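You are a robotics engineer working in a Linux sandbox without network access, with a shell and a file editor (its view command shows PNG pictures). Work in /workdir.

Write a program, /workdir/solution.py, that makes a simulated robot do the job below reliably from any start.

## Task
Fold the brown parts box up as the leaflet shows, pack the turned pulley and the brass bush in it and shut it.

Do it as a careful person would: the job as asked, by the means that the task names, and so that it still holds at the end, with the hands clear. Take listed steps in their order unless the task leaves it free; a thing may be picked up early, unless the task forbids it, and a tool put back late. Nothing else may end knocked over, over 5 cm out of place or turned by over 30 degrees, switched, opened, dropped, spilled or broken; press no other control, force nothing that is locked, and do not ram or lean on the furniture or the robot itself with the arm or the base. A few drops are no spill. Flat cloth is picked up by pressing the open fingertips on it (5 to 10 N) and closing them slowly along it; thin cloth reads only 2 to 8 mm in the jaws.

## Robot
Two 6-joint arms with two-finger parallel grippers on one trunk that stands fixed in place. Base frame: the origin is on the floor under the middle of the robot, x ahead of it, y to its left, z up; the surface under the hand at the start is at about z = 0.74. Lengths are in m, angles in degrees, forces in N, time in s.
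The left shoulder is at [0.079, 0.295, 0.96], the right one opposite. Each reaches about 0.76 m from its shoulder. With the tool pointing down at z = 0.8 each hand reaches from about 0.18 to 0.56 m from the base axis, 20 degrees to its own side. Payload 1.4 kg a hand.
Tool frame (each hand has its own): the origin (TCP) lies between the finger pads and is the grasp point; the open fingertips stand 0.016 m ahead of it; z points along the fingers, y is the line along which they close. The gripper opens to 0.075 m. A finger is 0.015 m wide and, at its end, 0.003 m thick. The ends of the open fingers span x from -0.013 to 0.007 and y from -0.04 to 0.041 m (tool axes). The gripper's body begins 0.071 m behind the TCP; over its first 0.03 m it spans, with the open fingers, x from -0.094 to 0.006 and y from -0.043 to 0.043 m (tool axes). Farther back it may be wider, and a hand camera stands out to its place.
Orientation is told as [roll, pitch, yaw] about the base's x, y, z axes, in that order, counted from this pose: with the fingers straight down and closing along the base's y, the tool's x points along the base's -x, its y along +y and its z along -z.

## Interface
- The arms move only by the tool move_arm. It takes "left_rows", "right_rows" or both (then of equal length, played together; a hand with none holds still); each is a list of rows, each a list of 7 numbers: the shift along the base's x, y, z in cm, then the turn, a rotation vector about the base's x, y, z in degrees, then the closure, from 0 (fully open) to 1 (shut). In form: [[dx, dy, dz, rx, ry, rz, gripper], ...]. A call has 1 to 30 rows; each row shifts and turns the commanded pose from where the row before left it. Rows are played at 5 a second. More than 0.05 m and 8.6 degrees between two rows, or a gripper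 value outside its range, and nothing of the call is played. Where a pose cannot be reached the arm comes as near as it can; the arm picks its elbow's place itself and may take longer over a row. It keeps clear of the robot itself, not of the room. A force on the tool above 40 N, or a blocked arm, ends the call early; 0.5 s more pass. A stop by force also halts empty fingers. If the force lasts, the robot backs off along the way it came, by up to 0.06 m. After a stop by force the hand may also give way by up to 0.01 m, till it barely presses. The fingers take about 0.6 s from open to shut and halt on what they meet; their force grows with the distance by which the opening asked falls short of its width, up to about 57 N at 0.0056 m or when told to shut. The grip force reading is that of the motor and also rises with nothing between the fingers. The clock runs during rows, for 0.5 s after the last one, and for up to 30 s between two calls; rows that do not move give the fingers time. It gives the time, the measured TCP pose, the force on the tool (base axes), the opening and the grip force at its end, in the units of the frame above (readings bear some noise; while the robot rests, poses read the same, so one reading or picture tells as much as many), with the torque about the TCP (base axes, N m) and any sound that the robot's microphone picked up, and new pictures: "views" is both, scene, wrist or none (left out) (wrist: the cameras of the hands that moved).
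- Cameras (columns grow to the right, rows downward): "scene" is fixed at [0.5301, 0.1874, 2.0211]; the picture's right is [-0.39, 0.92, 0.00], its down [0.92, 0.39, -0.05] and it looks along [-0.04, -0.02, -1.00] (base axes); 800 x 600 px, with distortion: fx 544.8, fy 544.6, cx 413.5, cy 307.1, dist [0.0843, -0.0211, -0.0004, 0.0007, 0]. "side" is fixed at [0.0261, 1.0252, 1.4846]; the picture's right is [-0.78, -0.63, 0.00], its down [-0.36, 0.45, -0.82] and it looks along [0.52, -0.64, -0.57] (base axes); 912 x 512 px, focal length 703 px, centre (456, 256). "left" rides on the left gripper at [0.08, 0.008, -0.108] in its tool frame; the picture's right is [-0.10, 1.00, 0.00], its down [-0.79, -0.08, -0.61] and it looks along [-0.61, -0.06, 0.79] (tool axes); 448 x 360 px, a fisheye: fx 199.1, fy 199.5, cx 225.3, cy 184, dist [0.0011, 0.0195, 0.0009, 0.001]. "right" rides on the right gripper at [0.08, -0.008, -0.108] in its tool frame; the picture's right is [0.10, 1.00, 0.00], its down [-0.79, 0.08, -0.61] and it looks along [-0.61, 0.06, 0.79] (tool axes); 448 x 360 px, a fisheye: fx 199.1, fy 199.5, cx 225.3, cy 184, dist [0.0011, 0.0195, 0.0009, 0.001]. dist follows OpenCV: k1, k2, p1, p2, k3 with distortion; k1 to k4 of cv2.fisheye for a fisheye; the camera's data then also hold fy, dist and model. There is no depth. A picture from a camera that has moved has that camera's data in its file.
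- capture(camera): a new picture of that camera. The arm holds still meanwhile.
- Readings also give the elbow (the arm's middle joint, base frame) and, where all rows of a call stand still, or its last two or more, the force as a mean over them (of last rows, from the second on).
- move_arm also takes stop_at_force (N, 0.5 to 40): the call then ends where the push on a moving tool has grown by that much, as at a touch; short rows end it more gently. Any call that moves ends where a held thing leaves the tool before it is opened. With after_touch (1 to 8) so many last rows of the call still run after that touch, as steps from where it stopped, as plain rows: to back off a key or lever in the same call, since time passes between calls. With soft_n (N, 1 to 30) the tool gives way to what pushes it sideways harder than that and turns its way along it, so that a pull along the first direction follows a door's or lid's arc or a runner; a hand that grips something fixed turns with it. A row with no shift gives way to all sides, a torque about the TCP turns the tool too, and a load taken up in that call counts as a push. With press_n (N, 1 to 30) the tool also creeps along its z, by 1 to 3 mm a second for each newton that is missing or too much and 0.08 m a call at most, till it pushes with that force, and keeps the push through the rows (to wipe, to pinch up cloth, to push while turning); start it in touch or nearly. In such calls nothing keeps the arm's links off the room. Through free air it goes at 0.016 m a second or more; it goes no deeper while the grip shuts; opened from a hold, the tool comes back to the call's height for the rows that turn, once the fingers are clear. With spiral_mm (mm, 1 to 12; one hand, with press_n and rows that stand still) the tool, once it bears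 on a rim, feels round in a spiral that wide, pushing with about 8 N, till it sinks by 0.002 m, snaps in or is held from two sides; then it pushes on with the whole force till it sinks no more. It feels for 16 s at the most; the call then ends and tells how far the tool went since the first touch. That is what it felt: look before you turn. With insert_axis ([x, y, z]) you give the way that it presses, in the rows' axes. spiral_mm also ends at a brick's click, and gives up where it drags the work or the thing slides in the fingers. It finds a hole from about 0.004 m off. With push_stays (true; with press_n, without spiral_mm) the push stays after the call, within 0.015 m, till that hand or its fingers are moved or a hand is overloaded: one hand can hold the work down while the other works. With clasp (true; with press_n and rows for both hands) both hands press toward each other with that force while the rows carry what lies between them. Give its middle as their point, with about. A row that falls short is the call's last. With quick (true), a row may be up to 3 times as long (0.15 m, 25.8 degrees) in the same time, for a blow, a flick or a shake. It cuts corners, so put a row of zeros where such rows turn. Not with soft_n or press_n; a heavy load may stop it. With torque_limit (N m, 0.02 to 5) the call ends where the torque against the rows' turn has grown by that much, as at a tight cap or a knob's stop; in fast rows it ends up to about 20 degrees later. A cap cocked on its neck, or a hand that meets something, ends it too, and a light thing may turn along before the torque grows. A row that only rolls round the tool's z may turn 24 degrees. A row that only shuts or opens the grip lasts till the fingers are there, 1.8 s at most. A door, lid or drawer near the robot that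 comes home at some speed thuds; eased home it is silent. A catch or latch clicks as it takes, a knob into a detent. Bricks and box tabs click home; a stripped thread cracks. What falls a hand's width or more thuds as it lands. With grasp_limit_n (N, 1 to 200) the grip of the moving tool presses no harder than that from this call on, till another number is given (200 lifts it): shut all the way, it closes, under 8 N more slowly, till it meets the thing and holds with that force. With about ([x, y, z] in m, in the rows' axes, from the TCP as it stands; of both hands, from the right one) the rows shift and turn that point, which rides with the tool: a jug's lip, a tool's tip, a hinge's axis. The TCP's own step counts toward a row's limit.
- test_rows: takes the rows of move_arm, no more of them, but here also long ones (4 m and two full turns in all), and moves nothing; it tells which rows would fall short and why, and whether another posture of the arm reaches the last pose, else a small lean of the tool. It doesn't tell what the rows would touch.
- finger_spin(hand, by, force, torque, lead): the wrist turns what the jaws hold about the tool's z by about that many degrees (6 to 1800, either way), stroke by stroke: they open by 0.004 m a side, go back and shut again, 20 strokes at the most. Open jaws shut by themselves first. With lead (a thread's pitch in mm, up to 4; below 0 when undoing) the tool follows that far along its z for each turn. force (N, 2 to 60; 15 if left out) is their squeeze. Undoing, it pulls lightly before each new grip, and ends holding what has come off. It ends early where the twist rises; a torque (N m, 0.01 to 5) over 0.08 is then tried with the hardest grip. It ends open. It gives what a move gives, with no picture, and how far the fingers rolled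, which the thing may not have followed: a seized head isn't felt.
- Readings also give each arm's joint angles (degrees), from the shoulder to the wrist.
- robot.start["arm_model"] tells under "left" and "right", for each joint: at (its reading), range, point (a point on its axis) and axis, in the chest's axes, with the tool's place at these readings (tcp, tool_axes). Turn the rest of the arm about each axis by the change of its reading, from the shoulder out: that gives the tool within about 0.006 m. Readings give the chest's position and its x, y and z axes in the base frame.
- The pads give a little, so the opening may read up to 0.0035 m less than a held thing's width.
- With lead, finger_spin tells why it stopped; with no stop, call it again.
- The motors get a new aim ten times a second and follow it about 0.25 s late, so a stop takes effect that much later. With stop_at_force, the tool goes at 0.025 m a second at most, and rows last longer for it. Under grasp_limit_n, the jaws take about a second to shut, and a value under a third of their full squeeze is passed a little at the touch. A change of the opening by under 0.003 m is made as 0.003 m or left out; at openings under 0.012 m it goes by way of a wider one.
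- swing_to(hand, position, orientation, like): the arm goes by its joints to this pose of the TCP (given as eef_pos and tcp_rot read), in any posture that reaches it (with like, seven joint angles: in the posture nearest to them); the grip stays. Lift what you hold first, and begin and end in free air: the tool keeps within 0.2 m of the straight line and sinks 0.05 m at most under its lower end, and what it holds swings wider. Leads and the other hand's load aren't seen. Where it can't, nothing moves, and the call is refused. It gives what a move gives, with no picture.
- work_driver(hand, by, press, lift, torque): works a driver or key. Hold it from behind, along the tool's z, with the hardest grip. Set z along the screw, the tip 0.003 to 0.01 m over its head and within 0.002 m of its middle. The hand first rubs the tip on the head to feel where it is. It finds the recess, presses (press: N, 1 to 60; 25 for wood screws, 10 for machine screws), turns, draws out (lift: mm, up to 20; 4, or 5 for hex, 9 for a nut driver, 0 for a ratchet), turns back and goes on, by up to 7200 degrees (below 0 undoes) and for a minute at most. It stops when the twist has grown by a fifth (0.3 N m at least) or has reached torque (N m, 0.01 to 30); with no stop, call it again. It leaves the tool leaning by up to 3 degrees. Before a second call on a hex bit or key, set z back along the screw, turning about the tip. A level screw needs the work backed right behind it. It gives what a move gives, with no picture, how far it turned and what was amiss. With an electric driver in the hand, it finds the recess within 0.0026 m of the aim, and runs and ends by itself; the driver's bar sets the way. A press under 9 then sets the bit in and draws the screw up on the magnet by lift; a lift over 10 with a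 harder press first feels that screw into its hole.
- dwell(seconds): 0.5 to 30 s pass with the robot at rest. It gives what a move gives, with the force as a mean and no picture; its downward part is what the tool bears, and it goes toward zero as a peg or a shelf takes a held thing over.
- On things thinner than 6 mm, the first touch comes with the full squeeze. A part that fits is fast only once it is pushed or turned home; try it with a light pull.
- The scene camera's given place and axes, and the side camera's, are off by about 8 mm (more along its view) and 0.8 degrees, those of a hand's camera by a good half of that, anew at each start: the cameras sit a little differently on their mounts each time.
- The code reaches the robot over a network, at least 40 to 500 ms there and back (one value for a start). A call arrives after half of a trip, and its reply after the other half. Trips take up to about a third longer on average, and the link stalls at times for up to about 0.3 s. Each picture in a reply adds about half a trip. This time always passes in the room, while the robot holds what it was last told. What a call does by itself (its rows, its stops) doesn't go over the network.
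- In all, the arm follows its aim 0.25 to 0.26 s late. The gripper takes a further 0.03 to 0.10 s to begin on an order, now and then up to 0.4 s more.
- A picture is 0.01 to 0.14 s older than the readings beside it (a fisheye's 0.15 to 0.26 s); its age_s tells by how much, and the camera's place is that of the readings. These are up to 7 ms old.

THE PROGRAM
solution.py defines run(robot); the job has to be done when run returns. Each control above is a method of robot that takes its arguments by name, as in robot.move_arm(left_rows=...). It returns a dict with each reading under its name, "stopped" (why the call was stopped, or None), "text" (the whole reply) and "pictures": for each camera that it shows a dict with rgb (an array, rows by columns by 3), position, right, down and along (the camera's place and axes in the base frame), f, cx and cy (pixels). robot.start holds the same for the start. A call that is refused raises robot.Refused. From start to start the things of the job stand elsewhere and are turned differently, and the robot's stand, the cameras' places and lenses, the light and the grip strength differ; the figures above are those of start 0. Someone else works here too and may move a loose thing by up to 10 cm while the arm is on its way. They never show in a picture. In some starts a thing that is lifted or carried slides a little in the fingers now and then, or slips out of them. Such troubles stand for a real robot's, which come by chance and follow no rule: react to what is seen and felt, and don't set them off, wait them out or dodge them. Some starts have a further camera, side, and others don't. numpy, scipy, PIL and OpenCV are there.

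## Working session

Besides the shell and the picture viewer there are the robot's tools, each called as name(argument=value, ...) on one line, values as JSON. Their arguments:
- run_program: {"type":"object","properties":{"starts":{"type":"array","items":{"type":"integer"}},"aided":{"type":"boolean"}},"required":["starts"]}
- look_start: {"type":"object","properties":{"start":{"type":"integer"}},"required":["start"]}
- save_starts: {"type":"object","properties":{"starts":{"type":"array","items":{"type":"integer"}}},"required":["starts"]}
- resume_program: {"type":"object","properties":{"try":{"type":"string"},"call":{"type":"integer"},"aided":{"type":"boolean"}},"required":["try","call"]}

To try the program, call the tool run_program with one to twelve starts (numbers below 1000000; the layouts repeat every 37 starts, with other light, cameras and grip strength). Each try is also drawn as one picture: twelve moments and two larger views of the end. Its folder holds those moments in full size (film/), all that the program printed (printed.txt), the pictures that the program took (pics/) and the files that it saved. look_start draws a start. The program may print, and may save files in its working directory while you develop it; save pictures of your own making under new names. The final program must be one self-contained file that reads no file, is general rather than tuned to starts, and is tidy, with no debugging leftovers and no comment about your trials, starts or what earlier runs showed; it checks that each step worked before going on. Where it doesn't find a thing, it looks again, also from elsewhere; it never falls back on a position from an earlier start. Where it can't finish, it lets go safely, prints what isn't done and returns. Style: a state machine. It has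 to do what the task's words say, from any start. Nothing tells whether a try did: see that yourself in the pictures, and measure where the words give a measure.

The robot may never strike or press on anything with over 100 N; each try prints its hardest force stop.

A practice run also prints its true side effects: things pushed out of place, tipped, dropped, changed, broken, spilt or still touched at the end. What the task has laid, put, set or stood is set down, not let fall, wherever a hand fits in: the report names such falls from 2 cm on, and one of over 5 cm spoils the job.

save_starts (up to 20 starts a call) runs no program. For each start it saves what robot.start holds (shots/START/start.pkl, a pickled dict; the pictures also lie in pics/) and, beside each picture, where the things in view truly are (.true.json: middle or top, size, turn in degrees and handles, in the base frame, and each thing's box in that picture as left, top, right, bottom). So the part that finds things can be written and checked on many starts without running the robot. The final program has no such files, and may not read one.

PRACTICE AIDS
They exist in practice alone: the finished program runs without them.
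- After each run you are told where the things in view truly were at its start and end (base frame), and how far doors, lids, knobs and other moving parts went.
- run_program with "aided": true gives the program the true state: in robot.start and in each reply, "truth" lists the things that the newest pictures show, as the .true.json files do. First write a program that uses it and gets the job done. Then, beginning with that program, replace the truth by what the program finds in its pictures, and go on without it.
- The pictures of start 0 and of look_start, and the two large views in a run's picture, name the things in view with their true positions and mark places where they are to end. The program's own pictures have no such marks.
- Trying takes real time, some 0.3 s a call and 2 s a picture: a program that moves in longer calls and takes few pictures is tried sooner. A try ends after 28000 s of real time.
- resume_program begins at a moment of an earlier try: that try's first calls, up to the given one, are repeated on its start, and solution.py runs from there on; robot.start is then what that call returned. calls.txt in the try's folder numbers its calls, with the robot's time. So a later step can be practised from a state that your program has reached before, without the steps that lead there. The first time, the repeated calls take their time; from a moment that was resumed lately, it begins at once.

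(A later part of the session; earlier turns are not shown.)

run_program(starts=[18,21,23,25,26,27,28,30,33,35,36,39], aided=true)

```text
start 18: the program ran to its end; ended at 1497 s after 614 calls; force stops 0; side effects: none; picture: runs/108_start18/film.png
truly, at the start (base frame, m): brown parts box middle [0.385, 0.255, 0.741], turned -164.0 degrees; turned pulley middle [0.253, -0.077, 0.748], turned 53.0 degrees; brown parts box inside top [0.385, 0.254, 0.743], turned -164.0 degrees; brass bush middle [0.377, -0.155, 0.749], turned -50.0 degrees; brown parts box right lid wing middle [0.331, 0.053, 0.741], turned to 0.0 degrees (shut 90.0, open 0.0); brown parts box right back ear middle [0.293, 0.138, 0.741], turned to 0.0 degrees (shut 90.0, open 0.0); brown parts box lid flap middle [0.456, 0.008, 0.741], turned to -0.0 degrees (shut 90.0, open 0.0); brown parts box right front ear middle [0.245, 0.306, 0.741], turned to -0.0 degrees (shut 90.0, open 0.0); brown parts box right side middle [0.269, 0.222, 0.741], turned to -0.0 degrees (shut 90.0, open 0.0); brown parts box lid middle [0.434, 0.086, 0.741], turned to -0.0 degrees (shut 90.0, open 0.0); brown parts box front wall middle [0.36, 0.342, 0.741], turned to -0.0 degrees (shut 90.0, open 0.0); brown parts box wall top middle [0.351, 0.373, 0.741], turned to -0.0 degrees (shut 90.0, open 0.0); brown parts box inner wall middle [0.342, 0.404, 0.741], turned to -0.0 degrees (shut 90.0, open 0.0); brown parts box back wall middle [0.41, 0.168, 0.741], turned to -0.0 degrees (shut 90.0, open 0.0); brown parts box left front ear middle [0.476, 0.373, 0.741], turned to -0.0 degrees (shut 90.0, open 0.0); brown parts box left side middle [0.501, 0.289, 0.741], turned to -0.0 degrees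 (shut 90.0, open 0.0)
truly, at the end (base frame, m): brown parts box middle [0.363, -0.056, 0.741], turned 1.0 degrees; turned pulley middle [0.321, -0.054, 0.751], turned -22.0 degrees; brown parts box inside top [0.363, -0.054, 0.743], turned 1.0 degrees; brass bush middle [0.39, -0.053, 0.752], turned -74.0 degrees; brown parts box left front ear middle [0.301, -0.115, 0.771], turned to 89.6 degrees (shut 90.0, open 0.0); brown parts box wall top middle [0.363, -0.114, 0.8], turned to 82.0 degrees (shut 90.0, open 0.0); brown parts box front wall middle [0.363, -0.118, 0.771], turned to 89.6 degrees (shut 90.0, open 0.0); brown parts box inner wall middle [0.363, -0.111, 0.772], turned to 97.3 degrees (shut 90.0, open 0.0); brown parts box lid flap middle [0.363, -0.106, 0.775], turned to 87.9 degrees (shut 90.0, open 0.0); brown parts box right front ear middle [0.426, -0.114, 0.771], turned to 89.6 degrees (shut 90.0, open 0.0); brown parts box left side middle [0.271, -0.057, 0.771], turned to 89.3 degrees (shut 90.0, open 0.0); brown parts box left lid wing middle [0.28, -0.052, 0.779], turned to 100.9 degrees (shut 90.0, open 0.0); brown parts box left back ear middle [0.3, 0.002, 0.771], turned to 89.5 degrees (shut 90.0, open 0.0); brown parts box back wall middle [0.362, 0.007, 0.771], turned to 87.8 degrees (shut 90.0, open 0.0); brown parts box lid middle [0.363, -0.049, 0.8], turned to 91.9 degrees (shut 90.0, open 0.0); brown parts box right back ear middle [0.424, 0.003, 0.771], turned to 89.5 degrees (shut 90.0, open 0.0)
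truly, parts that move: brown parts box right lid wing turns from 90 (shut) to 0 (open) degrees: 0 at the start, 0 to 166.6 on the way, 98.3 at the end; brown parts box right back ear turns from 90 (shut) to 0 (open) degrees: 0 at the start, -28.4 to 148.3 on the way, 89.5 at the end; brown parts box lid flap turns from 90 (shut) to 0 (open) degrees: -0 at the start, -0 to 98.5 on the way, 87.9 at the end; brown parts box right front ear turns from 90 (shut) to 0 (open) degrees: -0 at the start, -28.4 to 139.4 on the way, 89.6 at the end; brown parts box right side turns from 90 (shut) to 0 (open) degrees: -0 at the start, -0 to 147.2 on the way, 89.7 at the end; brown parts box lid turns from 90 (shut) to 0 (open) degrees: -0 at the start, -0.1 to 91.9 on the way, 91.9 at the end; brown parts box front wall turns from 90 (shut) to 0 (open) degrees: -0 at the start, -0.3 to 90.9 on the way, 89.6 at the end; brown parts box wall top turns from 90 (shut) to 0 (open) degrees: -0 at the start, -0 to 97.5 on the way, 82 at the end
The box is folded, packed and shut.

start 21: the program ran to its end; ended at 1281 s after 588 calls; force stops 0; side effects: none; picture: runs/108_start21/film.png
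truly, at the start (base frame, m): brown parts box middle [0.474, 0.291, 0.741], turned -133.0 degrees; turned pulley middle [0.282, 0.094, 0.748], turned -57.0 degrees; brown parts box inside top [0.476, 0.29, 0.743], turned -133.0 degrees; brass bush middle [0.407, -0.105, 0.749], turned 90.0 degrees; brown parts box right front ear middle [0.328, 0.262, 0.741], turned to -0.0 degrees (shut 90.0, open 0.0); brown parts box inner wall middle [0.36, 0.396, 0.741], turned to -0.0 degrees (shut 90.0, open 0.0); brown parts box wall top middle [0.384, 0.374, 0.741], turned to -0.0 degrees (shut 90.0, open 0.0); brown parts box front wall middle [0.408, 0.352, 0.741], turned to -0.0 degrees (shut 90.0, open 0.0); brown parts box right side middle [0.393, 0.202, 0.741], turned to -0.0 degrees (shut 90.0, open 0.0); brown parts box right back ear middle [0.457, 0.143, 0.741], turned to 0.0 degrees (shut 90.0, open 0.0); brown parts box left front ear middle [0.491, 0.439, 0.741], turned to -0.0 degrees (shut 90.0, open 0.0); brown parts box back wall middle [0.541, 0.229, 0.741], turned to -0.0 degrees (shut 90.0, open 0.0); brown parts box left side middle [0.556, 0.38, 0.741], turned to -0.0 degrees (shut 90.0, open 0.0); brown parts box right lid wing middle [0.533, 0.09, 0.741], turned to 0.0 degrees (shut 90.0, open 0.0); brown parts box left back ear middle [0.62, 0.32, 0.741], turned to 0.0 degrees (shut 90.0, open 0.0); brown parts box lid middle [0.604, 0.172, 0.741], turned to -0.0 degrees (shut 90.0, open 0.0)
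truly, at the end (base frame, m): brown parts box middle [0.368, -0.067, 0.741], turned 0.0 degrees; turned pulley middle [0.329, -0.065, 0.751], turned -119.0 degrees; brown parts box inside top [0.368, -0.065, 0.743], turned 0.0 degrees; brass bush middle [0.392, -0.065, 0.752], turned 59.0 degrees; brown parts box left front ear middle [0.305, -0.125, 0.771], turned to 89.6 degrees (shut 90.0, open 0.0); brown parts box wall top middle [0.368, -0.125, 0.8], turned to 80.7 degrees (shut 90.0, open 0.0); brown parts box front wall middle [0.368, -0.128, 0.771], turned to 89.6 degrees (shut 90.0, open 0.0); brown parts box inner wall middle [0.368, -0.121, 0.772], turned to 98.5 degrees (shut 90.0, open 0.0); brown parts box lid flap middle [0.368, -0.117, 0.776], turned to 88.1 degrees (shut 90.0, open 0.0); brown parts box right front ear middle [0.43, -0.125, 0.771], turned to 89.6 degrees (shut 90.0, open 0.0); brown parts box left side middle [0.276, -0.066, 0.771], turned to 89.2 degrees (shut 90.0, open 0.0); brown parts box left lid wing middle [0.285, -0.062, 0.78], turned to 101.4 degrees (shut 90.0, open 0.0); brown parts box lid middle [0.368, -0.059, 0.8], turned to 91.7 degrees (shut 90.0, open 0.0); brown parts box left back ear middle [0.306, -0.008, 0.771], turned to 89.5 degrees (shut 90.0, open 0.0); brown parts box back wall middle [0.368, -0.004, 0.771], turned to 87.8 degrees (shut 90.0, open 0.0); brown parts box right back ear middle [0.431, -0.008, 0.771], turned to 89.5 degrees (shut 90.0, open 0.0)
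truly, parts that move: brown parts box right front ear turns from 90 (shut) to 0 (open) degrees: -0 at the start, -28.5 to 140 on the way, 89.6 at the end; brown parts box inner wall turns from 90 (shut) to 0 (open) degrees: -0 at the start, -0 to 109 on the way, 98.5 at the end; brown parts box wall top turns from 90 (shut) to 0 (open) degrees: -0 at the start, -0 to 97.2 on the way, 80.7 at the end; brown parts box front wall turns from 90 (shut) to 0 (open) degrees: -0 at the start, -0.9 to 90.9 on the way, 89.6 at the end; brown parts box right side turns from 90 (shut) to 0 (open) degrees: -0 at the start, -0 to 147.2 on the way, 89.6 at the end; brown parts box right back ear turns from 90 (shut) to 0 (open) degrees: 0 at the start, -28.4 to 147.2 on the way, 89.5 at the end; brown parts box left front ear turns from 90 (shut) to 0 (open) degrees: -0 at the start, -27.9 to 139.7 on the way, 89.6 at the end; brown parts box back wall turns from 90 (shut) to 0 (open) degrees: -0 at the start, -0.7 to 90.4 on the way, 87.8 at the end
The box is folded, packed and shut.

start 23: the program ran to its end; ended at 1408 s after 612 calls; force stops 0; side effects: none; picture: runs/108_start23/film.png
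truly, at the start (base frame, m): brown parts box middle [0.489, 0.135, 0.741], turned -160.0 degrees; turned pulley middle [0.27, -0.162, 0.748], turned 169.0 degrees; brown parts box inside top [0.49, 0.133, 0.743], turned -160.0 degrees; brass bush middle [0.367, -0.254, 0.749], turned -71.0 degrees; brown parts box right front ear middle [0.346, 0.177, 0.741], turned to -0.0 degrees (shut 90.0, open 0.0); brown parts box right side middle [0.376, 0.094, 0.741], turned to -0.0 degrees (shut 90.0, open 0.0); brown parts box front wall middle [0.458, 0.22, 0.741], turned to -0.0 degrees (shut 90.0, open 0.0); brown parts box wall top middle [0.447, 0.251, 0.741], turned to -0.0 degrees (shut 90.0, open 0.0); brown parts box inner wall middle [0.437, 0.281, 0.741], turned to -0.0 degrees (shut 90.0, open 0.0); brown parts box right lid wing middle [0.449, -0.07, 0.741], turned to 0.0 degrees (shut 90.0, open 0.0); brown parts box right back ear middle [0.406, 0.012, 0.741], turned to 0.0 degrees (shut 90.0, open 0.0); brown parts box back wall middle [0.52, 0.05, 0.741], turned to -0.0 degrees (shut 90.0, open 0.0); brown parts box lid flap middle [0.577, -0.107, 0.741], turned to -0.0 degrees (shut 90.0, open 0.0); brown parts box left front ear middle [0.573, 0.258, 0.741], turned to -0.0 degrees (shut 90.0, open 0.0); brown parts box left side middle [0.603, 0.176, 0.741], turned to -0.0 degrees (shut 90.0, open 0.0); brown parts box lid middle [0.549, -0.031, 0.741], turned to -0.0 degrees (shut 90.0, open 0.0)
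truly, at the end (base frame, m): brown parts box middle [0.364, -0.052, 0.741], turned 1.0 degrees; turned pulley middle [0.325, -0.052, 0.751], turned 108.0 degrees; brown parts box inside top [0.364, -0.051, 0.743], turned 1.0 degrees; brass bush middle [0.388, -0.053, 0.752], turned -74.0 degrees; brown parts box left front ear middle [0.304, -0.112, 0.77], turned to 89.6 degrees (shut 90.0, open 0.0); brown parts box wall top middle [0.366, -0.111, 0.799], turned to 93.2 degrees (shut 90.0, open 0.0); brown parts box front wall middle [0.366, -0.114, 0.771], turned to 89.5 degrees (shut 90.0, open 0.0); brown parts box inner wall middle [0.365, -0.107, 0.771], turned to 86.1 degrees (shut 90.0, open 0.0); brown parts box lid flap middle [0.365, -0.103, 0.774], turned to 87.4 degrees (shut 90.0, open 0.0); brown parts box right front ear middle [0.427, -0.109, 0.77], turned to 89.6 degrees (shut 90.0, open 0.0); brown parts box left side middle [0.273, -0.054, 0.771], turned to 90.4 degrees (shut 90.0, open 0.0); brown parts box left lid wing middle [0.281, -0.05, 0.779], turned to 101.7 degrees (shut 90.0, open 0.0); brown parts box lid middle [0.364, -0.045, 0.799], turned to 92.4 degrees (shut 90.0, open 0.0); brown parts box left back ear middle [0.301, 0.005, 0.77], turned to 89.5 degrees (shut 90.0, open 0.0); brown parts box back wall middle [0.363, 0.01, 0.771], turned to 87.9 degrees (shut 90.0, open 0.0); brown parts box right back ear middle [0.425, 0.008, 0.77], turned to 89.5 degrees (shut 90.0, open 0.0)
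truly, parts that move: brown parts box right front ear turns from 90 (shut) to 0 (open) degrees: -0 at the start, -28 to 139.5 on the way, 89.6 at the end; brown parts box right side turns from 90 (shut) to 0 (open) degrees: -0 at the start, -0 to 147.1 on the way, 90.5 at the end; brown parts box front wall turns from 90 (shut) to 0 (open) degrees: -0 at the start, -0.2 to 90.8 on the way, 89.5 at the end; brown parts box wall top turns from 90 (shut) to 0 (open) degrees: -0 at the start, -0.1 to 98.1 on the way, 93.2 at the end; brown parts box inner wall turns from 90 (shut) to 0 (open) degrees: -0 at the start, -0 to 110.5 on the way, 86.1 at the end; brown parts box right lid wing turns from 90 (shut) to 0 (open) degrees: 0 at the start, -0.1 to 167.8 on the way, 99.1 at the end; brown parts box right back ear turns from 90 (shut) to 0 (open) degrees: 0 at the start, -27.9 to 147.9 on the way, 89.5 at the end; brown parts box back wall turns from 90 (shut) to 0 (open) degrees: -0 at the start, -1.3 to 90.4 on the way, 87.9 at the end
clear: the part slipped out of the fingers
The box is folded, packed and shut.

start 25: the program ran to its end; ended at 1387 s after 641 calls; force stops 0; side effects: none; picture: runs/108_start25/film.png
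truly, at the start (base frame, m): brown parts box middle [0.471, 0.198, 0.741], turned -85.0 degrees; turned pulley middle [0.283, 0.055, 0.748], turned 76.0 degrees; brown parts box inside top [0.473, 0.199, 0.743], turned -85.0 degrees; brass bush middle [0.397, -0.066, 0.749], turned 19.0 degrees; brown parts box inner wall middle [0.317, 0.186, 0.741], turned to -0.0 degrees (shut 90.0, open 0.0); brown parts box wall top middle [0.349, 0.188, 0.741], turned to -0.0 degrees (shut 90.0, open 0.0); brown parts box front wall middle [0.381, 0.191, 0.741], turned to -0.0 degrees (shut 90.0, open 0.0); brown parts box left front ear middle [0.374, 0.311, 0.741], turned to -0.0 degrees (shut 90.0, open 0.0); brown parts box right front ear middle [0.394, 0.071, 0.741], turned to -0.0 degrees (shut 90.0, open 0.0); brown parts box left side middle [0.461, 0.319, 0.741], turned to -0.0 degrees (shut 90.0, open 0.0); brown parts box right side middle [0.481, 0.078, 0.741], turned to -0.0 degrees (shut 90.0, open 0.0); brown parts box back wall middle [0.562, 0.206, 0.741], turned to -0.0 degrees (shut 90.0, open 0.0); brown parts box left back ear middle [0.549, 0.326, 0.741], turned to 0.0 degrees (shut 90.0, open 0.0); brown parts box right back ear middle [0.569, 0.085, 0.741], turned to 0.0 degrees (shut 90.0, open 0.0)
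truly, at the end (base frame, m): brown parts box middle [0.367, -0.068, 0.741], turned 1.0 degrees; turned pulley middle [0.327, -0.067, 0.751], turned 17.0 degrees; brown parts box inside top [0.367, -0.067, 0.743], turned 1.0 degrees; brass bush middle [0.386, -0.066, 0.752], turned -16.0 degrees; brown parts box left front ear middle [0.305, -0.128, 0.771], turned to 89.6 degrees (shut 90.0, open 0.0); brown parts box wall top middle [0.368, -0.127, 0.799], turned to 91.7 degrees (shut 90.0, open 0.0); brown parts box front wall middle [0.368, -0.13, 0.771], turned to 89.5 degrees (shut 90.0, open 0.0); brown parts box inner wall middle [0.368, -0.123, 0.771], turned to 87.6 degrees (shut 90.0, open 0.0); brown parts box lid flap middle [0.368, -0.118, 0.774], turned to 87.4 degrees (shut 90.0, open 0.0); brown parts box left side middle [0.275, -0.07, 0.771], turned to 89.5 degrees (shut 90.0, open 0.0); brown parts box left lid wing middle [0.284, -0.065, 0.779], turned to 101.6 degrees (shut 90.0, open 0.0); brown parts box right front ear middle [0.43, -0.126, 0.771], turned to 89.6 degrees (shut 90.0, open 0.0); brown parts box lid middle [0.367, -0.061, 0.799], turned to 92.4 degrees (shut 90.0, open 0.0); brown parts box left back ear middle [0.303, -0.011, 0.771], turned to 89.5 degrees (shut 90.0, open 0.0); brown parts box back wall middle [0.366, -0.006, 0.771], turned to 87.9 degrees (shut 90.0, open 0.0); brown parts box right back ear middle [0.428, -0.009, 0.771], turned to 89.5 degrees (shut 90.0, open 0.0)
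truly, parts that move: brown parts box inner wall turns from 90 (shut) to 0 (open) degrees: -0 at the start, -0 to 110.5 on the way, 87.6 at the end; brown parts box wall top turns from 90 (shut) to 0 (open) degrees: -0 at the start, -0 to 97.9 on the way, 91.7 at the end; brown parts box front wall turns from 90 (shut) to 0 (open) degrees: -0 at the start, -0.7 to 91.2 on the way, 89.5 at the end; brown parts box left front ear turns from 90 (shut) to 0 (open) degrees: -0 at the start, -27.9 to 139.6 on the way, 89.6 at the end; brown parts box right front ear turns from 90 (shut) to 0 (open) degrees: -0 at the start, -28.3 to 139.4 on the way, 89.6 at the end; brown parts box left side turns from 90 (shut) to 0 (open) degrees: -0 at the start, -0 to 146.9 on the way, 89.5 at the end; brown parts box right side turns from 90 (shut) to 0 (open) degrees: -0 at the start, -0 to 147.1 on the way, 89.8 at the end; brown parts box back wall turns from 90 (shut) to 0 (open) degrees: -0 at the start, -1.8 to 90.4 on the way, 87.9 at the end
back_wall: the back wall does not stay up
The box is folded, packed and shut.

start 26: the program ran to its end; ended at 1368 s after 636 calls; force stops 0; side effects: none; picture: runs/108_start26/film.png
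truly, at the start (base frame, m): brown parts box middle [0.443, 0.202, 0.741], turned -175.0 degrees; turned pulley middle [0.343, -0.065, 0.748], turned 167.0 degrees; brown parts box inside top [0.443, 0.201, 0.743], turned -175.0 degrees; brass bush middle [0.54, -0.121, 0.749], turned -74.0 degrees; brown parts box right side middle [0.323, 0.192, 0.741], turned to -0.0 degrees (shut 90.0, open 0.0); brown parts box right front ear middle [0.316, 0.28, 0.741], turned to -0.0 degrees (shut 90.0, open 0.0); brown parts box right back ear middle [0.33, 0.105, 0.741], turned to 0.0 degrees (shut 90.0, open 0.0); brown parts box front wall middle [0.435, 0.293, 0.741], turned to -0.0 degrees (shut 90.0, open 0.0); brown parts box back wall middle [0.45, 0.112, 0.741], turned to -0.0 degrees (shut 90.0, open 0.0); brown parts box wall top middle [0.433, 0.325, 0.741], turned to -0.0 degrees (shut 90.0, open 0.0); brown parts box inner wall middle [0.43, 0.357, 0.741], turned to -0.0 degrees (shut 90.0, open 0.0); brown parts box right lid wing middle [0.35, 0.015, 0.741], turned to 0.0 degrees (shut 90.0, open 0.0); brown parts box lid middle [0.457, 0.027, 0.741], turned to -0.0 degrees (shut 90.0, open 0.0); brown parts box left side middle [0.563, 0.212, 0.741], turned to -0.0 degrees (shut 90.0, open 0.0); brown parts box left front ear middle [0.556, 0.3, 0.741], turned to -0.0 degrees (shut 90.0, open 0.0); brown parts box left back ear middle [0.57, 0.125, 0.741], turned to 0.0 degrees (shut 90.0, open 0.0)
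truly, at the end (base frame, m): brown parts box middle [0.356, -0.058, 0.741], turned 1.0 degrees; turned pulley middle [0.317, -0.055, 0.751], turned 130.0 degrees; brown parts box inside top [0.356, -0.056, 0.743], turned 1.0 degrees; brass bush middle [0.383, -0.056, 0.752], turned -173.0 degrees; brown parts box left front ear middle [0.294, -0.117, 0.771], turned to 89.6 degrees (shut 90.0, open 0.0); brown parts box wall top middle [0.357, -0.116, 0.799], turned to 92.5 degrees (shut 90.0, open 0.0); brown parts box front wall middle [0.357, -0.12, 0.771], turned to 89.5 degrees (shut 90.0, open 0.0); brown parts box inner wall middle [0.357, -0.112, 0.771], turned to 86.8 degrees (shut 90.0, open 0.0); brown parts box lid flap middle [0.356, -0.108, 0.774], turned to 87.3 degrees (shut 90.0, open 0.0); brown parts box left side middle [0.264, -0.059, 0.771], turned to 89.5 degrees (shut 90.0, open 0.0); brown parts box left lid wing middle [0.272, -0.055, 0.778], turned to 98.4 degrees (shut 90.0, open 0.0); brown parts box right front ear middle [0.419, -0.115, 0.771], turned to 89.6 degrees (shut 90.0, open 0.0); brown parts box lid middle [0.355, -0.051, 0.799], turned to 92.5 degrees (shut 90.0, open 0.0); brown parts box left back ear middle [0.292, 0.0, 0.771], turned to 89.5 degrees (shut 90.0, open 0.0); brown parts box back wall middle [0.355, 0.005, 0.771], turned to 87.9 degrees (shut 90.0, open 0.0); brown parts box right back ear middle [0.417, 0.002, 0.771], turned to 89.5 degrees (shut 90.0, open 0.0)
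truly, parts that move: brown parts box right side turns from 90 (shut) to 0 (open) degrees: -0 at the start, -0 to 147.5 on the way, 89.8 at the end; brown parts box right front ear turns from 90 (shut) to 0 (open) degrees: -0 at the start, -29.8 to 139.8 on the way, 89.6 at the end; brown parts box right back ear turns from 90 (shut) to 0 (open) degrees: 0 at the start, -29.7 to 148 on the way, 89.5 at the end; brown parts box front wall turns from 90 (shut) to 0 (open) degrees: -0 at the start, -0.2 to 90.5 on the way, 89.5 at the end; brown parts box back wall turns from 90 (shut) to 0 (open) degrees: -0 at the start, -2.3 to 90.4 on the way, 87.9 at the end; brown parts box wall top turns from 90 (shut) to 0 (open) degrees: -0 at the start, -0.1 to 97.3 on the way, 92.5 at the end; brown parts box inner wall turns from 90 (shut) to 0 (open) degrees: -0 at the start, -0 to 111.8 on the way, 86.8 at the end; brown parts box right lid wing turns from 90 (shut) to 0 (open) degrees: 0 at the start, 0 to 168.5 on the way, 99.3 at the end
The box is folded, packed and shut.

start 27: the program ran to its end; ended at 1303 s after 595 calls; force stops 0; side effects: none; picture: runs/108_start27/film.png
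truly, at the start (base frame, m): brown parts box middle [0.274, 0.163, 0.741], turned -95.0 degrees; turned pulley middle [0.409, -0.234, 0.748], turned 80.0 degrees; brown parts box inside top [0.276, 0.163, 0.743], turned -95.0 degrees; brass bush middle [0.38, -0.061, 0.749], turned 108.0 degrees; brown parts box back wall middle [0.365, 0.155, 0.741], turned to -0.0 degrees (shut 90.0, open 0.0); brown parts box left back ear middle [0.372, 0.275, 0.741], turned to 0.0 degrees (shut 90.0, open 0.0); brown parts box left side middle [0.285, 0.283, 0.741], turned to -0.0 degrees (shut 90.0, open 0.0); brown parts box lid middle [0.45, 0.148, 0.741], turned to -0.0 degrees (shut 90.0, open 0.0); brown parts box left lid wing middle [0.462, 0.255, 0.741], turned to 0.0 degrees (shut 90.0, open 0.0); brown parts box right side middle [0.264, 0.042, 0.741], turned to -0.0 degrees (shut 90.0, open 0.0); brown parts box front wall middle [0.184, 0.17, 0.741], turned to -0.0 degrees (shut 90.0, open 0.0); brown parts box left front ear middle [0.197, 0.29, 0.741], turned to -0.0 degrees (shut 90.0, open 0.0); brown parts box right back ear middle [0.352, 0.035, 0.741], turned to 0.0 degrees (shut 90.0, open 0.0); brown parts box right front ear middle [0.177, 0.05, 0.741], turned to -0.0 degrees (shut 90.0, open 0.0); brown parts box wall top middle [0.152, 0.173, 0.741], turned to -0.0 degrees (shut 90.0, open 0.0); brown parts box right lid wing middle [0.444, 0.04, 0.741], turned to 0.0 degrees (shut 90.0, open 0.0)
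truly, at the end (base frame, m): brown parts box middle [0.349, -0.065, 0.741], turned 1.0 degrees; turned pulley middle [0.311, -0.063, 0.751], turned 71.0 degrees; brown parts box inside top [0.349, -0.063, 0.743], turned 1.0 degrees; brass bush middle [0.375, -0.061, 0.752], turned 46.0 degrees; brown parts box left front ear middle [0.287, -0.124, 0.771], turned to 89.6 degrees (shut 90.0, open 0.0); brown parts box wall top middle [0.35, -0.123, 0.8], turned to 88.5 degrees (shut 90.0, open 0.0); brown parts box front wall middle [0.35, -0.127, 0.771], turned to 89.5 degrees (shut 90.0, open 0.0); brown parts box inner wall middle [0.349, -0.12, 0.771], turned to 90.8 degrees (shut 90.0, open 0.0); brown parts box lid flap middle [0.349, -0.115, 0.775], turned to 87.6 degrees (shut 90.0, open 0.0); brown parts box left side middle [0.257, -0.066, 0.771], turned to 90.0 degrees (shut 90.0, open 0.0); brown parts box right front ear middle [0.412, -0.123, 0.771], turned to 89.6 degrees (shut 90.0, open 0.0); brown parts box left lid wing middle [0.266, -0.062, 0.779], turned to 100.6 degrees (shut 90.0, open 0.0); brown parts box lid middle [0.349, -0.058, 0.799], turned to 92.2 degrees (shut 90.0, open 0.0); brown parts box left back ear middle [0.286, -0.007, 0.771], turned to 89.5 degrees (shut 90.0, open 0.0); brown parts box back wall middle [0.348, -0.002, 0.771], turned to 87.9 degrees (shut 90.0, open 0.0); brown parts box right back ear middle [0.41, -0.006, 0.771], turned to 89.5 degrees (shut 90.0, open 0.0)
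truly, parts that move: brown parts box back wall turns from 90 (shut) to 0 (open) degrees: -0 at the start, -1.4 to 90.4 on the way, 87.9 at the end; brown parts box left back ear turns from 90 (shut) to 0 (open) degrees: 0 at the start, -36.8 to 148 on the way, 89.5 at the end; brown parts box left side turns from 90 (shut) to 0 (open) degrees: -0 at the start, -0 to 149.2 on the way, 90 at the end; brown parts box lid turns from 90 (shut) to 0 (open) degrees: -0 at the start, -0.1 to 92.2 on the way, 92.2 at the end; brown parts box left lid wing turns from 90 (shut) to 0 (open) degrees: 0 at the start, 0 to 170.6 on the way, 100.6 at the end; brown parts box right side turns from 90 (shut) to 0 (open) degrees: -0 at the start, -0 to 147.4 on the way, 89.8 at the end; brown parts box front wall turns from 90 (shut) to 0 (open) degrees: -0 at the start, -0.6 to 91 on the way, 89.5 at the end; brown parts box left front ear turns from 90 (shut) to 0 (open) degrees: -0 at the start, -36.9 to 139.4 on the way, 89.6 at the end
The box is folded, packed and shut.

start 28: the program ran to its end; ended at 1513 s after 677 calls; force stops 0; side effects: none; picture: runs/108_start28/film.png
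truly, at the start (base frame, m): brown parts box middle [0.474, 0.204, 0.741], turned 49.0 degrees; turned pulley middle [0.29, -0.09, 0.748], turned -42.0 degrees; brown parts box inside top [0.473, 0.205, 0.743], turned 49.0 degrees; brass bush middle [0.258, 0.099, 0.749], turned 29.0 degrees; brown parts box lid middle [0.341, 0.32, 0.741], turned to -0.0 degrees (shut 90.0, open 0.0); brown parts box lid flap middle [0.281, 0.373, 0.741], turned to -0.0 degrees (shut 90.0, open 0.0); brown parts box back wall middle [0.406, 0.263, 0.741], turned to -0.0 degrees (shut 90.0, open 0.0); brown parts box right lid wing middle [0.411, 0.403, 0.741], turned to 0.0 degrees (shut 90.0, open 0.0); brown parts box left lid wing middle [0.268, 0.241, 0.741], turned to 0.0 degrees (shut 90.0, open 0.0); brown parts box right back ear middle [0.488, 0.352, 0.741], turned to 0.0 degrees (shut 90.0, open 0.0); brown parts box left back ear middle [0.329, 0.171, 0.741], turned to 0.0 degrees (shut 90.0, open 0.0); brown parts box left side middle [0.394, 0.113, 0.741], turned to -0.0 degrees (shut 90.0, open 0.0); brown parts box left front ear middle [0.46, 0.055, 0.741], turned to -0.0 degrees (shut 90.0, open 0.0); brown parts box right side middle [0.554, 0.294, 0.741], turned to -0.0 degrees (shut 90.0, open 0.0); brown parts box front wall middle [0.542, 0.144, 0.741], turned to -0.0 degrees (shut 90.0, open 0.0); brown parts box right front ear middle [0.619, 0.236, 0.741], turned to -0.0 degrees (shut 90.0, open 0.0)
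truly, at the end (base frame, m): brown parts box middle [0.355, -0.07, 0.741], turned 0.0 degrees; turned pulley middle [0.314, -0.07, 0.751], turned -80.0 degrees; brown parts box inside top [0.355, -0.069, 0.743], turned 0.0 degrees; brass bush middle [0.379, -0.07, 0.752], turned -36.0 degrees; brown parts box left front ear middle [0.293, -0.129, 0.771], turned to 89.6 degrees (shut 90.0, open 0.0); brown parts box wall top middle [0.356, -0.129, 0.8], turned to 81.9 degrees (shut 90.0, open 0.0); brown parts box front wall middle [0.356, -0.132, 0.771], turned to 89.6 degrees (shut 90.0, open 0.0); brown parts box inner wall middle [0.356, -0.125, 0.772], turned to 97.4 degrees (shut 90.0, open 0.0); brown parts box lid flap middle [0.356, -0.121, 0.776], turned to 88.2 degrees (shut 90.0, open 0.0); brown parts box left side middle [0.263, -0.071, 0.771], turned to 89.2 degrees (shut 90.0, open 0.0); brown parts box left lid wing middle [0.272, -0.067, 0.78], turned to 101.4 degrees (shut 90.0, open 0.0); brown parts box right front ear middle [0.417, -0.128, 0.77], turned to 89.6 degrees (shut 90.0, open 0.0); brown parts box lid middle [0.355, -0.063, 0.8], turned to 91.6 degrees (shut 90.0, open 0.0); brown parts box left back ear middle [0.292, -0.012, 0.771], turned to 89.5 degrees (shut 90.0, open 0.0); brown parts box back wall middle [0.355, -0.008, 0.771], turned to 87.8 degrees (shut 90.0, open 0.0); brown parts box right back ear middle [0.416, -0.011, 0.77], turned to 89.5 degrees (shut 90.0, open 0.0)
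truly, parts that move: brown parts box lid turns from 90 (shut) to 0 (open) degrees: -0 at the start, -0.5 to 91.6 on the way, 91.6 at the end; brown parts box lid flap turns from 90 (shut) to 0 (open) degrees: -0 at the start, -0 to 103.4 on the way, 88.2 at the end; brown parts box back wall turns from 90 (shut) to 0 (open) degrees: -0 at the start, -0.9 to 90.4 on the way, 87.8 at the end; brown parts box right lid wing turns from 90 (shut) to 0 (open) degrees: 0 at the start, 0 to 164.2 on the way, 97.2 at the end; brown parts box left lid wing turns from 90 (shut) to 0 (open) degrees: 0 at the start, -0.1 to 172 on the way, 101.4 at the end; brown parts box right back ear turns from 90 (shut) to 0 (open) degrees: 0 at the start, -31.6 to 147.6 on the way, 89.5 at the end; brown parts box left back ear turns from 90 (shut) to 0 (open) degrees: 0 at the start, -35.1 to 148.1 on the way, 89.5 at the end; brown parts box left side turns from 90 (shut) to 0 (open) degrees: -0 at the start, -0 to 148.7 on the way, 89.2 at the end
back_wall: the back wall does not stay up
pack: the part slipped out of the fingers
The box is folded, packed and shut.

start 30: the program ran to its end; ended at 1442 s after 642 calls; force stops 0; side effects: none; picture: runs/108_start30/film.png
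truly, at the start (base frame, m): brown parts box middle [0.464, 0.066, 0.741], turned 56.0 degrees; turned pulley middle [0.321, -0.117, 0.748], turned -62.0 degrees; brown parts box inside top [0.463, 0.067, 0.743], turned 56.0 degrees; brass bush middle [0.229, -0.04, 0.749], turned -2.0 degrees; brown parts box lid middle [0.318, 0.165, 0.741], turned to -0.0 degrees (shut 90.0, open 0.0); brown parts box back wall middle [0.389, 0.117, 0.741], turned to -0.0 degrees (shut 90.0, open 0.0); brown parts box right lid wing middle [0.377, 0.255, 0.741], turned to 0.0 degrees (shut 90.0, open 0.0); brown parts box right back ear middle [0.459, 0.215, 0.741], turned to 0.0 degrees (shut 90.0, open 0.0); brown parts box lid flap middle [0.252, 0.21, 0.741], turned to -0.0 degrees (shut 90.0, open 0.0); brown parts box left lid wing middle [0.256, 0.077, 0.741], turned to 0.0 degrees (shut 90.0, open 0.0); brown parts box left side middle [0.397, -0.034, 0.741], turned to -0.0 degrees (shut 90.0, open 0.0); brown parts box left front ear middle [0.47, -0.083, 0.741], turned to -0.0 degrees (shut 90.0, open 0.0); brown parts box left back ear middle [0.324, 0.015, 0.741], turned to 0.0 degrees (shut 90.0, open 0.0); brown parts box right side middle [0.532, 0.166, 0.741], turned to -0.0 degrees (shut 90.0, open 0.0); brown parts box front wall middle [0.54, 0.015, 0.741], turned to -0.0 degrees (shut 90.0, open 0.0); brown parts box right front ear middle [0.605, 0.116, 0.741], turned to -0.0 degrees (shut 90.0, open 0.0)
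truly, at the end (base frame, m): brown parts box middle [0.356, -0.063, 0.741], turned 1.0 degrees; turned pulley middle [0.316, -0.062, 0.751], turned -98.0 degrees; brown parts box inside top [0.356, -0.062, 0.743], turned 1.0 degrees; brass bush middle [0.378, -0.059, 0.752], turned -59.0 degrees; brown parts box left front ear middle [0.294, -0.123, 0.771], turned to 89.6 degrees (shut 90.0, open 0.0); brown parts box wall top middle [0.357, -0.122, 0.799], turned to 93.4 degrees (shut 90.0, open 0.0); brown parts box front wall middle [0.357, -0.125, 0.771], turned to 89.5 degrees (shut 90.0, open 0.0); brown parts box inner wall middle [0.357, -0.118, 0.771], turned to 85.9 degrees (shut 90.0, open 0.0); brown parts box lid flap middle [0.357, -0.114, 0.774], turned to 87.4 degrees (shut 90.0, open 0.0); brown parts box right front ear middle [0.419, -0.121, 0.771], turned to 89.6 degrees (shut 90.0, open 0.0); brown parts box left side middle [0.264, -0.065, 0.771], turned to 89.7 degrees (shut 90.0, open 0.0); brown parts box left lid wing middle [0.273, -0.06, 0.779], turned to 100.5 degrees (shut 90.0, open 0.0); brown parts box lid middle [0.356, -0.056, 0.799], turned to 92.4 degrees (shut 90.0, open 0.0); brown parts box left back ear middle [0.293, -0.006, 0.771], turned to 89.5 degrees (shut 90.0, open 0.0); brown parts box back wall middle [0.355, -0.001, 0.771], turned to 87.9 degrees (shut 90.0, open 0.0); brown parts box right back ear middle [0.417, -0.004, 0.771], turned to 89.5 degrees (shut 90.0, open 0.0)
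truly, parts that move: brown parts box lid turns from 90 (shut) to 0 (open) degrees: -0 at the start, -0.1 to 92.4 on the way, 92.4 at the end; brown parts box back wall turns from 90 (shut) to 0 (open) degrees: -0 at the start, -1.2 to 90.4 on the way, 87.9 at the end; brown parts box right lid wing turns from 90 (shut) to 0 (open) degrees: 0 at the start, 0 to 165.8 on the way, 97.7 at the end; brown parts box right back ear turns from 90 (shut) to 0 (open) degrees: 0 at the start, -27.9 to 147.5 on the way, 89.5 at the end; brown parts box lid flap turns from 90 (shut) to 0 (open) degrees: -0 at the start, -0.1 to 107.8 on the way, 87.4 at the end; brown parts box left lid wing turns from 90 (shut) to 0 (open) degrees: 0 at the start, -0.1 to 170.4 on the way, 100.5 at the end; brown parts box left side turns from 90 (shut) to 0 (open) degrees: -0 at the start, -0 to 147.4 on the way, 89.7 at the end; brown parts box left front ear turns from 90 (shut) to 0 (open) degrees: -0 at the start, -29.5 to 139.8 on the way, 89.6 at the end
The box is folded, packed and shut.

start 33: the program ran to its end; ended at 1467 s after 630 calls; force stops 0; side effects: none; picture: runs/108_start33/film.png
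truly, at the start (base frame, m): brown parts box middle [0.395, 0.28, 0.741], turned -104.0 degrees; turned pulley middle [0.448, -0.017, 0.748], turned 142.0 degrees; brown parts box inside top [0.396, 0.279, 0.743], turned -104.0 degrees; brass bush middle [0.287, 0.011, 0.749], turned -122.0 degrees; brown parts box wall top middle [0.275, 0.31, 0.741], turned to -0.0 degrees (shut 90.0, open 0.0); brown parts box inner wall middle [0.244, 0.317, 0.741], turned to -0.0 degrees (shut 90.0, open 0.0); brown parts box front wall middle [0.307, 0.302, 0.741], turned to -0.0 degrees (shut 90.0, open 0.0); brown parts box right front ear middle [0.281, 0.184, 0.741], turned to -0.0 degrees (shut 90.0, open 0.0); brown parts box left front ear middle [0.339, 0.418, 0.741], turned to -0.0 degrees (shut 90.0, open 0.0); brown parts box right side middle [0.366, 0.163, 0.741], turned to -0.0 degrees (shut 90.0, open 0.0); brown parts box left side middle [0.424, 0.397, 0.741], turned to -0.0 degrees (shut 90.0, open 0.0); brown parts box back wall middle [0.483, 0.258, 0.741], turned to -0.0 degrees (shut 90.0, open 0.0); brown parts box right back ear middle [0.451, 0.142, 0.741], turned to 0.0 degrees (shut 90.0, open 0.0); brown parts box left back ear middle [0.509, 0.376, 0.741], turned to 0.0 degrees (shut 90.0, open 0.0); brown parts box lid middle [0.566, 0.237, 0.741], turned to -0.0 degrees (shut 90.0, open 0.0); brown parts box right lid wing middle [0.542, 0.132, 0.741], turned to 0.0 degrees (shut 90.0, open 0.0)
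truly, at the end (base frame, m): brown parts box middle [0.357, -0.064, 0.741], turned 0.0 degrees; brass bush middle [0.382, -0.062, 0.752], turned -175.0 degrees; brown parts box left front ear middle [0.294, -0.122, 0.771], turned to 89.6 degrees (shut 90.0, open 0.0); brown parts box wall top middle [0.357, -0.122, 0.8], turned to 80.9 degrees (shut 90.0, open 0.0); brown parts box front wall middle [0.357, -0.126, 0.771], turned to 89.6 degrees (shut 90.0, open 0.0); brown parts box inner wall middle [0.357, -0.119, 0.772], turned to 98.3 degrees (shut 90.0, open 0.0); brown parts box lid flap middle [0.357, -0.114, 0.775], turned to 87.8 degrees (shut 90.0, open 0.0); brown parts box right front ear middle [0.419, -0.123, 0.77], turned to 89.6 degrees (shut 90.0, open 0.0); brown parts box left side middle [0.265, -0.063, 0.771], turned to 89.3 degrees (shut 90.0, open 0.0); brown parts box left lid wing middle [0.274, -0.059, 0.779], turned to 101.7 degrees (shut 90.0, open 0.0); brown parts box lid middle [0.357, -0.057, 0.8], turned to 92.0 degrees (shut 90.0, open 0.0); brown parts box left back ear middle [0.295, -0.005, 0.771], turned to 89.5 degrees (shut 90.0, open 0.0); brown parts box back wall middle [0.357, -0.001, 0.771], turned to 87.8 degrees (shut 90.0, open 0.0); brown parts box right back ear middle [0.419, -0.006, 0.77], turned to 89.5 degrees (shut 90.0, open 0.0); brown parts box right lid wing middle [0.44, -0.06, 0.779], turned to 100.7 degrees (shut 90.0, open 0.0); brown parts box right side middle [0.448, -0.064, 0.771], turned to 90.5 degrees (shut 90.0, open 0.0)
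truly, parts that move: brown parts box wall top turns from 90 (shut) to 0 (open) degrees: -0 at the start, -0 to 97.1 on the way, 80.9 at the end; brown parts box inner wall turns from 90 (shut) to 0 (open) degrees: -0 at the start, -0 to 107.2 on the way, 98.3 at the end; brown parts box front wall turns from 90 (shut) to 0 (open) degrees: -0 at the start, -0.2 to 90.7 on the way, 89.6 at the end; brown parts box right front ear turns from 90 (shut) to 0 (open) degrees: -0 at the start, -29.9 to 140 on the way, 89.6 at the end; brown parts box left front ear turns from 90 (shut) to 0 (open) degrees: -0 at the start, -29.3 to 139.8 on the way, 89.6 at the end; brown parts box right side turns from 90 (shut) to 0 (open) degrees: -0 at the start, -0 to 147.5 on the way, 90.5 at the end; brown parts box left side turns from 90 (shut) to 0 (open) degrees: -0 at the start, -0 to 147.4 on the way, 89.3 at the end; brown parts box back wall turns from 90 (shut) to 0 (open) degrees: -0 at the start, -0.8 to 90.4 on the way, 87.8 at the end
The box is folded, packed and shut.

start 35: the program ran to its end; ended at 1590 s after 620 calls; force stops 0; side effects: none; picture: runs/108_start35/film.png
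truly, at the start (base frame, m): brown parts box middle [0.384, 0.216, 0.741], turned 42.0 degrees; turned pulley middle [0.222, -0.009, 0.748], turned -163.0 degrees; brown parts box inside top [0.383, 0.217, 0.743], turned 42.0 degrees; brass bush middle [0.395, -0.088, 0.749], turned -38.0 degrees; brown parts box back wall middle [0.323, 0.283, 0.741], turned to -0.0 degrees (shut 90.0, open 0.0); brown parts box lid middle [0.265, 0.346, 0.741], turned to -0.0 degrees (shut 90.0, open 0.0); brown parts box left back ear middle [0.236, 0.199, 0.741], turned to 0.0 degrees (shut 90.0, open 0.0); brown parts box left side middle [0.295, 0.134, 0.741], turned to -0.0 degrees (shut 90.0, open 0.0); brown parts box right back ear middle [0.414, 0.362, 0.741], turned to 0.0 degrees (shut 90.0, open 0.0); brown parts box right side middle [0.473, 0.297, 0.741], turned to -0.0 degrees (shut 90.0, open 0.0); brown parts box left lid wing middle [0.184, 0.275, 0.741], turned to 0.0 degrees (shut 90.0, open 0.0); brown parts box front wall middle [0.446, 0.149, 0.741], turned to -0.0 degrees (shut 90.0, open 0.0); brown parts box right lid wing middle [0.343, 0.421, 0.741], turned to 0.0 degrees (shut 90.0, open 0.0); brown parts box wall top middle [0.468, 0.125, 0.741], turned to -0.0 degrees (shut 90.0, open 0.0); brown parts box left front ear middle [0.355, 0.07, 0.741], turned to -0.0 degrees (shut 90.0, open 0.0); brown parts box lid flap middle [0.211, 0.405, 0.741], turned to -0.0 degrees (shut 90.0, open 0.0)
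truly, at the end (base frame, m): brown parts box middle [0.361, -0.069, 0.741], turned 0.0 degrees; turned pulley middle [0.325, -0.066, 0.751], turned 161.0 degrees; brown parts box inside top [0.361, -0.067, 0.743], turned 0.0 degrees; brass bush middle [0.39, -0.066, 0.752], turned -73.0 degrees; brown parts box left front ear middle [0.298, -0.127, 0.771], turned to 89.6 degrees (shut 90.0, open 0.0); brown parts box wall top middle [0.36, -0.127, 0.8], turned to 80.3 degrees (shut 90.0, open 0.0); brown parts box front wall middle [0.36, -0.131, 0.771], turned to 89.6 degrees (shut 90.0, open 0.0); brown parts box inner wall middle [0.36, -0.124, 0.772], turned to 98.9 degrees (shut 90.0, open 0.0); brown parts box lid flap middle [0.36, -0.119, 0.776], turned to 88.0 degrees (shut 90.0, open 0.0); brown parts box right front ear middle [0.422, -0.128, 0.77], turned to 89.6 degrees (shut 90.0, open 0.0); brown parts box left side middle [0.269, -0.069, 0.771], turned to 89.3 degrees (shut 90.0, open 0.0); brown parts box left lid wing middle [0.278, -0.064, 0.779], turned to 101.8 degrees (shut 90.0, open 0.0); brown parts box lid middle [0.361, -0.062, 0.8], turned to 91.8 degrees (shut 90.0, open 0.0); brown parts box left back ear middle [0.298, -0.01, 0.771], turned to 89.5 degrees (shut 90.0, open 0.0); brown parts box back wall middle [0.361, -0.006, 0.771], turned to 87.8 degrees (shut 90.0, open 0.0); brown parts box right lid wing middle [0.447, -0.065, 0.779], turned to 93.2 degrees (shut 90.0, open 0.0)
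truly, parts that move: brown parts box back wall turns from 90 (shut) to 0 (open) degrees: -0 at the start, -2.3 to 90.4 on the way, 87.8 at the end; brown parts box lid turns from 90 (shut) to 0 (open) degrees: -0 at the start, -0.1 to 91.8 on the way, 91.8 at the end; brown parts box left back ear turns from 90 (shut) to 0 (open) degrees: 0 at the start, -31.4 to 147.6 on the way, 89.5 at the end; brown parts box left side turns from 90 (shut) to 0 (open) degrees: -0 at the start, -0 to 147.8 on the way, 89.3 at the end; brown parts box right back ear turns from 90 (shut) to 0 (open) degrees: 0 at the start, -26.7 to 147.9 on the way, 89.5 at the end; brown parts box right side turns from 90 (shut) to 0 (open) degrees: -0 at the start, -0 to 146 on the way, 90.1 at the end; brown parts box left lid wing turns from 90 (shut) to 0 (open) degrees: 0 at the start, 0 to 172 on the way, 101.8 at the end; brown parts box front wall turns from 90 (shut) to 0 (open) degrees: -0 at the start, -0.2 to 90.4 on the way, 89.6 at the end
The box is folded, packed and shut.

start 36: the program ran to its end; ended at 1569 s after 628 calls; force stops 0; side effects: none; picture: runs/108_start36/film.png
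truly, at the start (base frame, m): brown parts box middle [0.387, 0.068, 0.741], turned 68.0 degrees; turned pulley middle [0.42, -0.154, 0.748], turned -41.0 degrees; brown parts box inside top [0.385, 0.069, 0.743], turned 68.0 degrees; brass bush middle [0.281, -0.181, 0.749], turned -39.0 degrees; brown parts box back wall middle [0.303, 0.103, 0.741], turned to -0.0 degrees (shut 90.0, open 0.0); brown parts box right back ear middle [0.352, 0.213, 0.741], turned to 0.0 degrees (shut 90.0, open 0.0); brown parts box lid middle [0.224, 0.136, 0.741], turned to -0.0 degrees (shut 90.0, open 0.0); brown parts box right lid wing middle [0.263, 0.236, 0.741], turned to 0.0 degrees (shut 90.0, open 0.0); brown parts box left front ear middle [0.422, -0.077, 0.741], turned to -0.0 degrees (shut 90.0, open 0.0); brown parts box right side middle [0.433, 0.18, 0.741], turned to -0.0 degrees (shut 90.0, open 0.0); brown parts box left side middle [0.341, -0.043, 0.741], turned to -0.0 degrees (shut 90.0, open 0.0); brown parts box lid flap middle [0.149, 0.166, 0.741], turned to -0.0 degrees (shut 90.0, open 0.0); brown parts box left back ear middle [0.26, -0.01, 0.741], turned to 0.0 degrees (shut 90.0, open 0.0); brown parts box left lid wing middle [0.18, 0.037, 0.741], turned to 0.0 degrees (shut 90.0, open 0.0); brown parts box front wall middle [0.471, 0.034, 0.741], turned to -0.0 degrees (shut 90.0, open 0.0); brown parts box right front ear middle [0.514, 0.146, 0.741], turned to -0.0 degrees (shut 90.0, open 0.0)
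truly, at the end (base frame, m): brown parts box middle [0.365, -0.061, 0.741], turned -1.0 degrees; turned pulley middle [0.325, -0.06, 0.751], turned -114.0 degrees; brown parts box inside top [0.365, -0.059, 0.743], turned -1.0 degrees; brass bush middle [0.391, -0.057, 0.752], turned -94.0 degrees; brown parts box left front ear middle [0.302, -0.119, 0.771], turned to 89.6 degrees (shut 90.0, open 0.0); brown parts box wall top middle [0.364, -0.119, 0.8], turned to 81.6 degrees (shut 90.0, open 0.0); brown parts box front wall middle [0.364, -0.123, 0.771], turned to 89.6 degrees (shut 90.0, open 0.0); brown parts box inner wall middle [0.364, -0.116, 0.772], turned to 97.6 degrees (shut 90.0, open 0.0); brown parts box lid flap middle [0.364, -0.111, 0.776], turned to 88.3 degrees (shut 90.0, open 0.0); brown parts box right front ear middle [0.427, -0.12, 0.771], turned to 89.6 degrees (shut 90.0, open 0.0); brown parts box left lid wing middle [0.282, -0.056, 0.78], turned to 101.7 degrees (shut 90.0, open 0.0); brown parts box left side middle [0.273, -0.06, 0.771], turned to 89.2 degrees (shut 90.0, open 0.0); brown parts box lid middle [0.365, -0.054, 0.8], turned to 91.5 degrees (shut 90.0, open 0.0); brown parts box left back ear middle [0.303, -0.002, 0.771], turned to 89.5 degrees (shut 90.0, open 0.0); brown parts box back wall middle [0.365, 0.002, 0.771], turned to 87.8 degrees (shut 90.0, open 0.0); brown parts box right back ear middle [0.428, -0.003, 0.771], turned to 89.5 degrees (shut 90.0, open 0.0)
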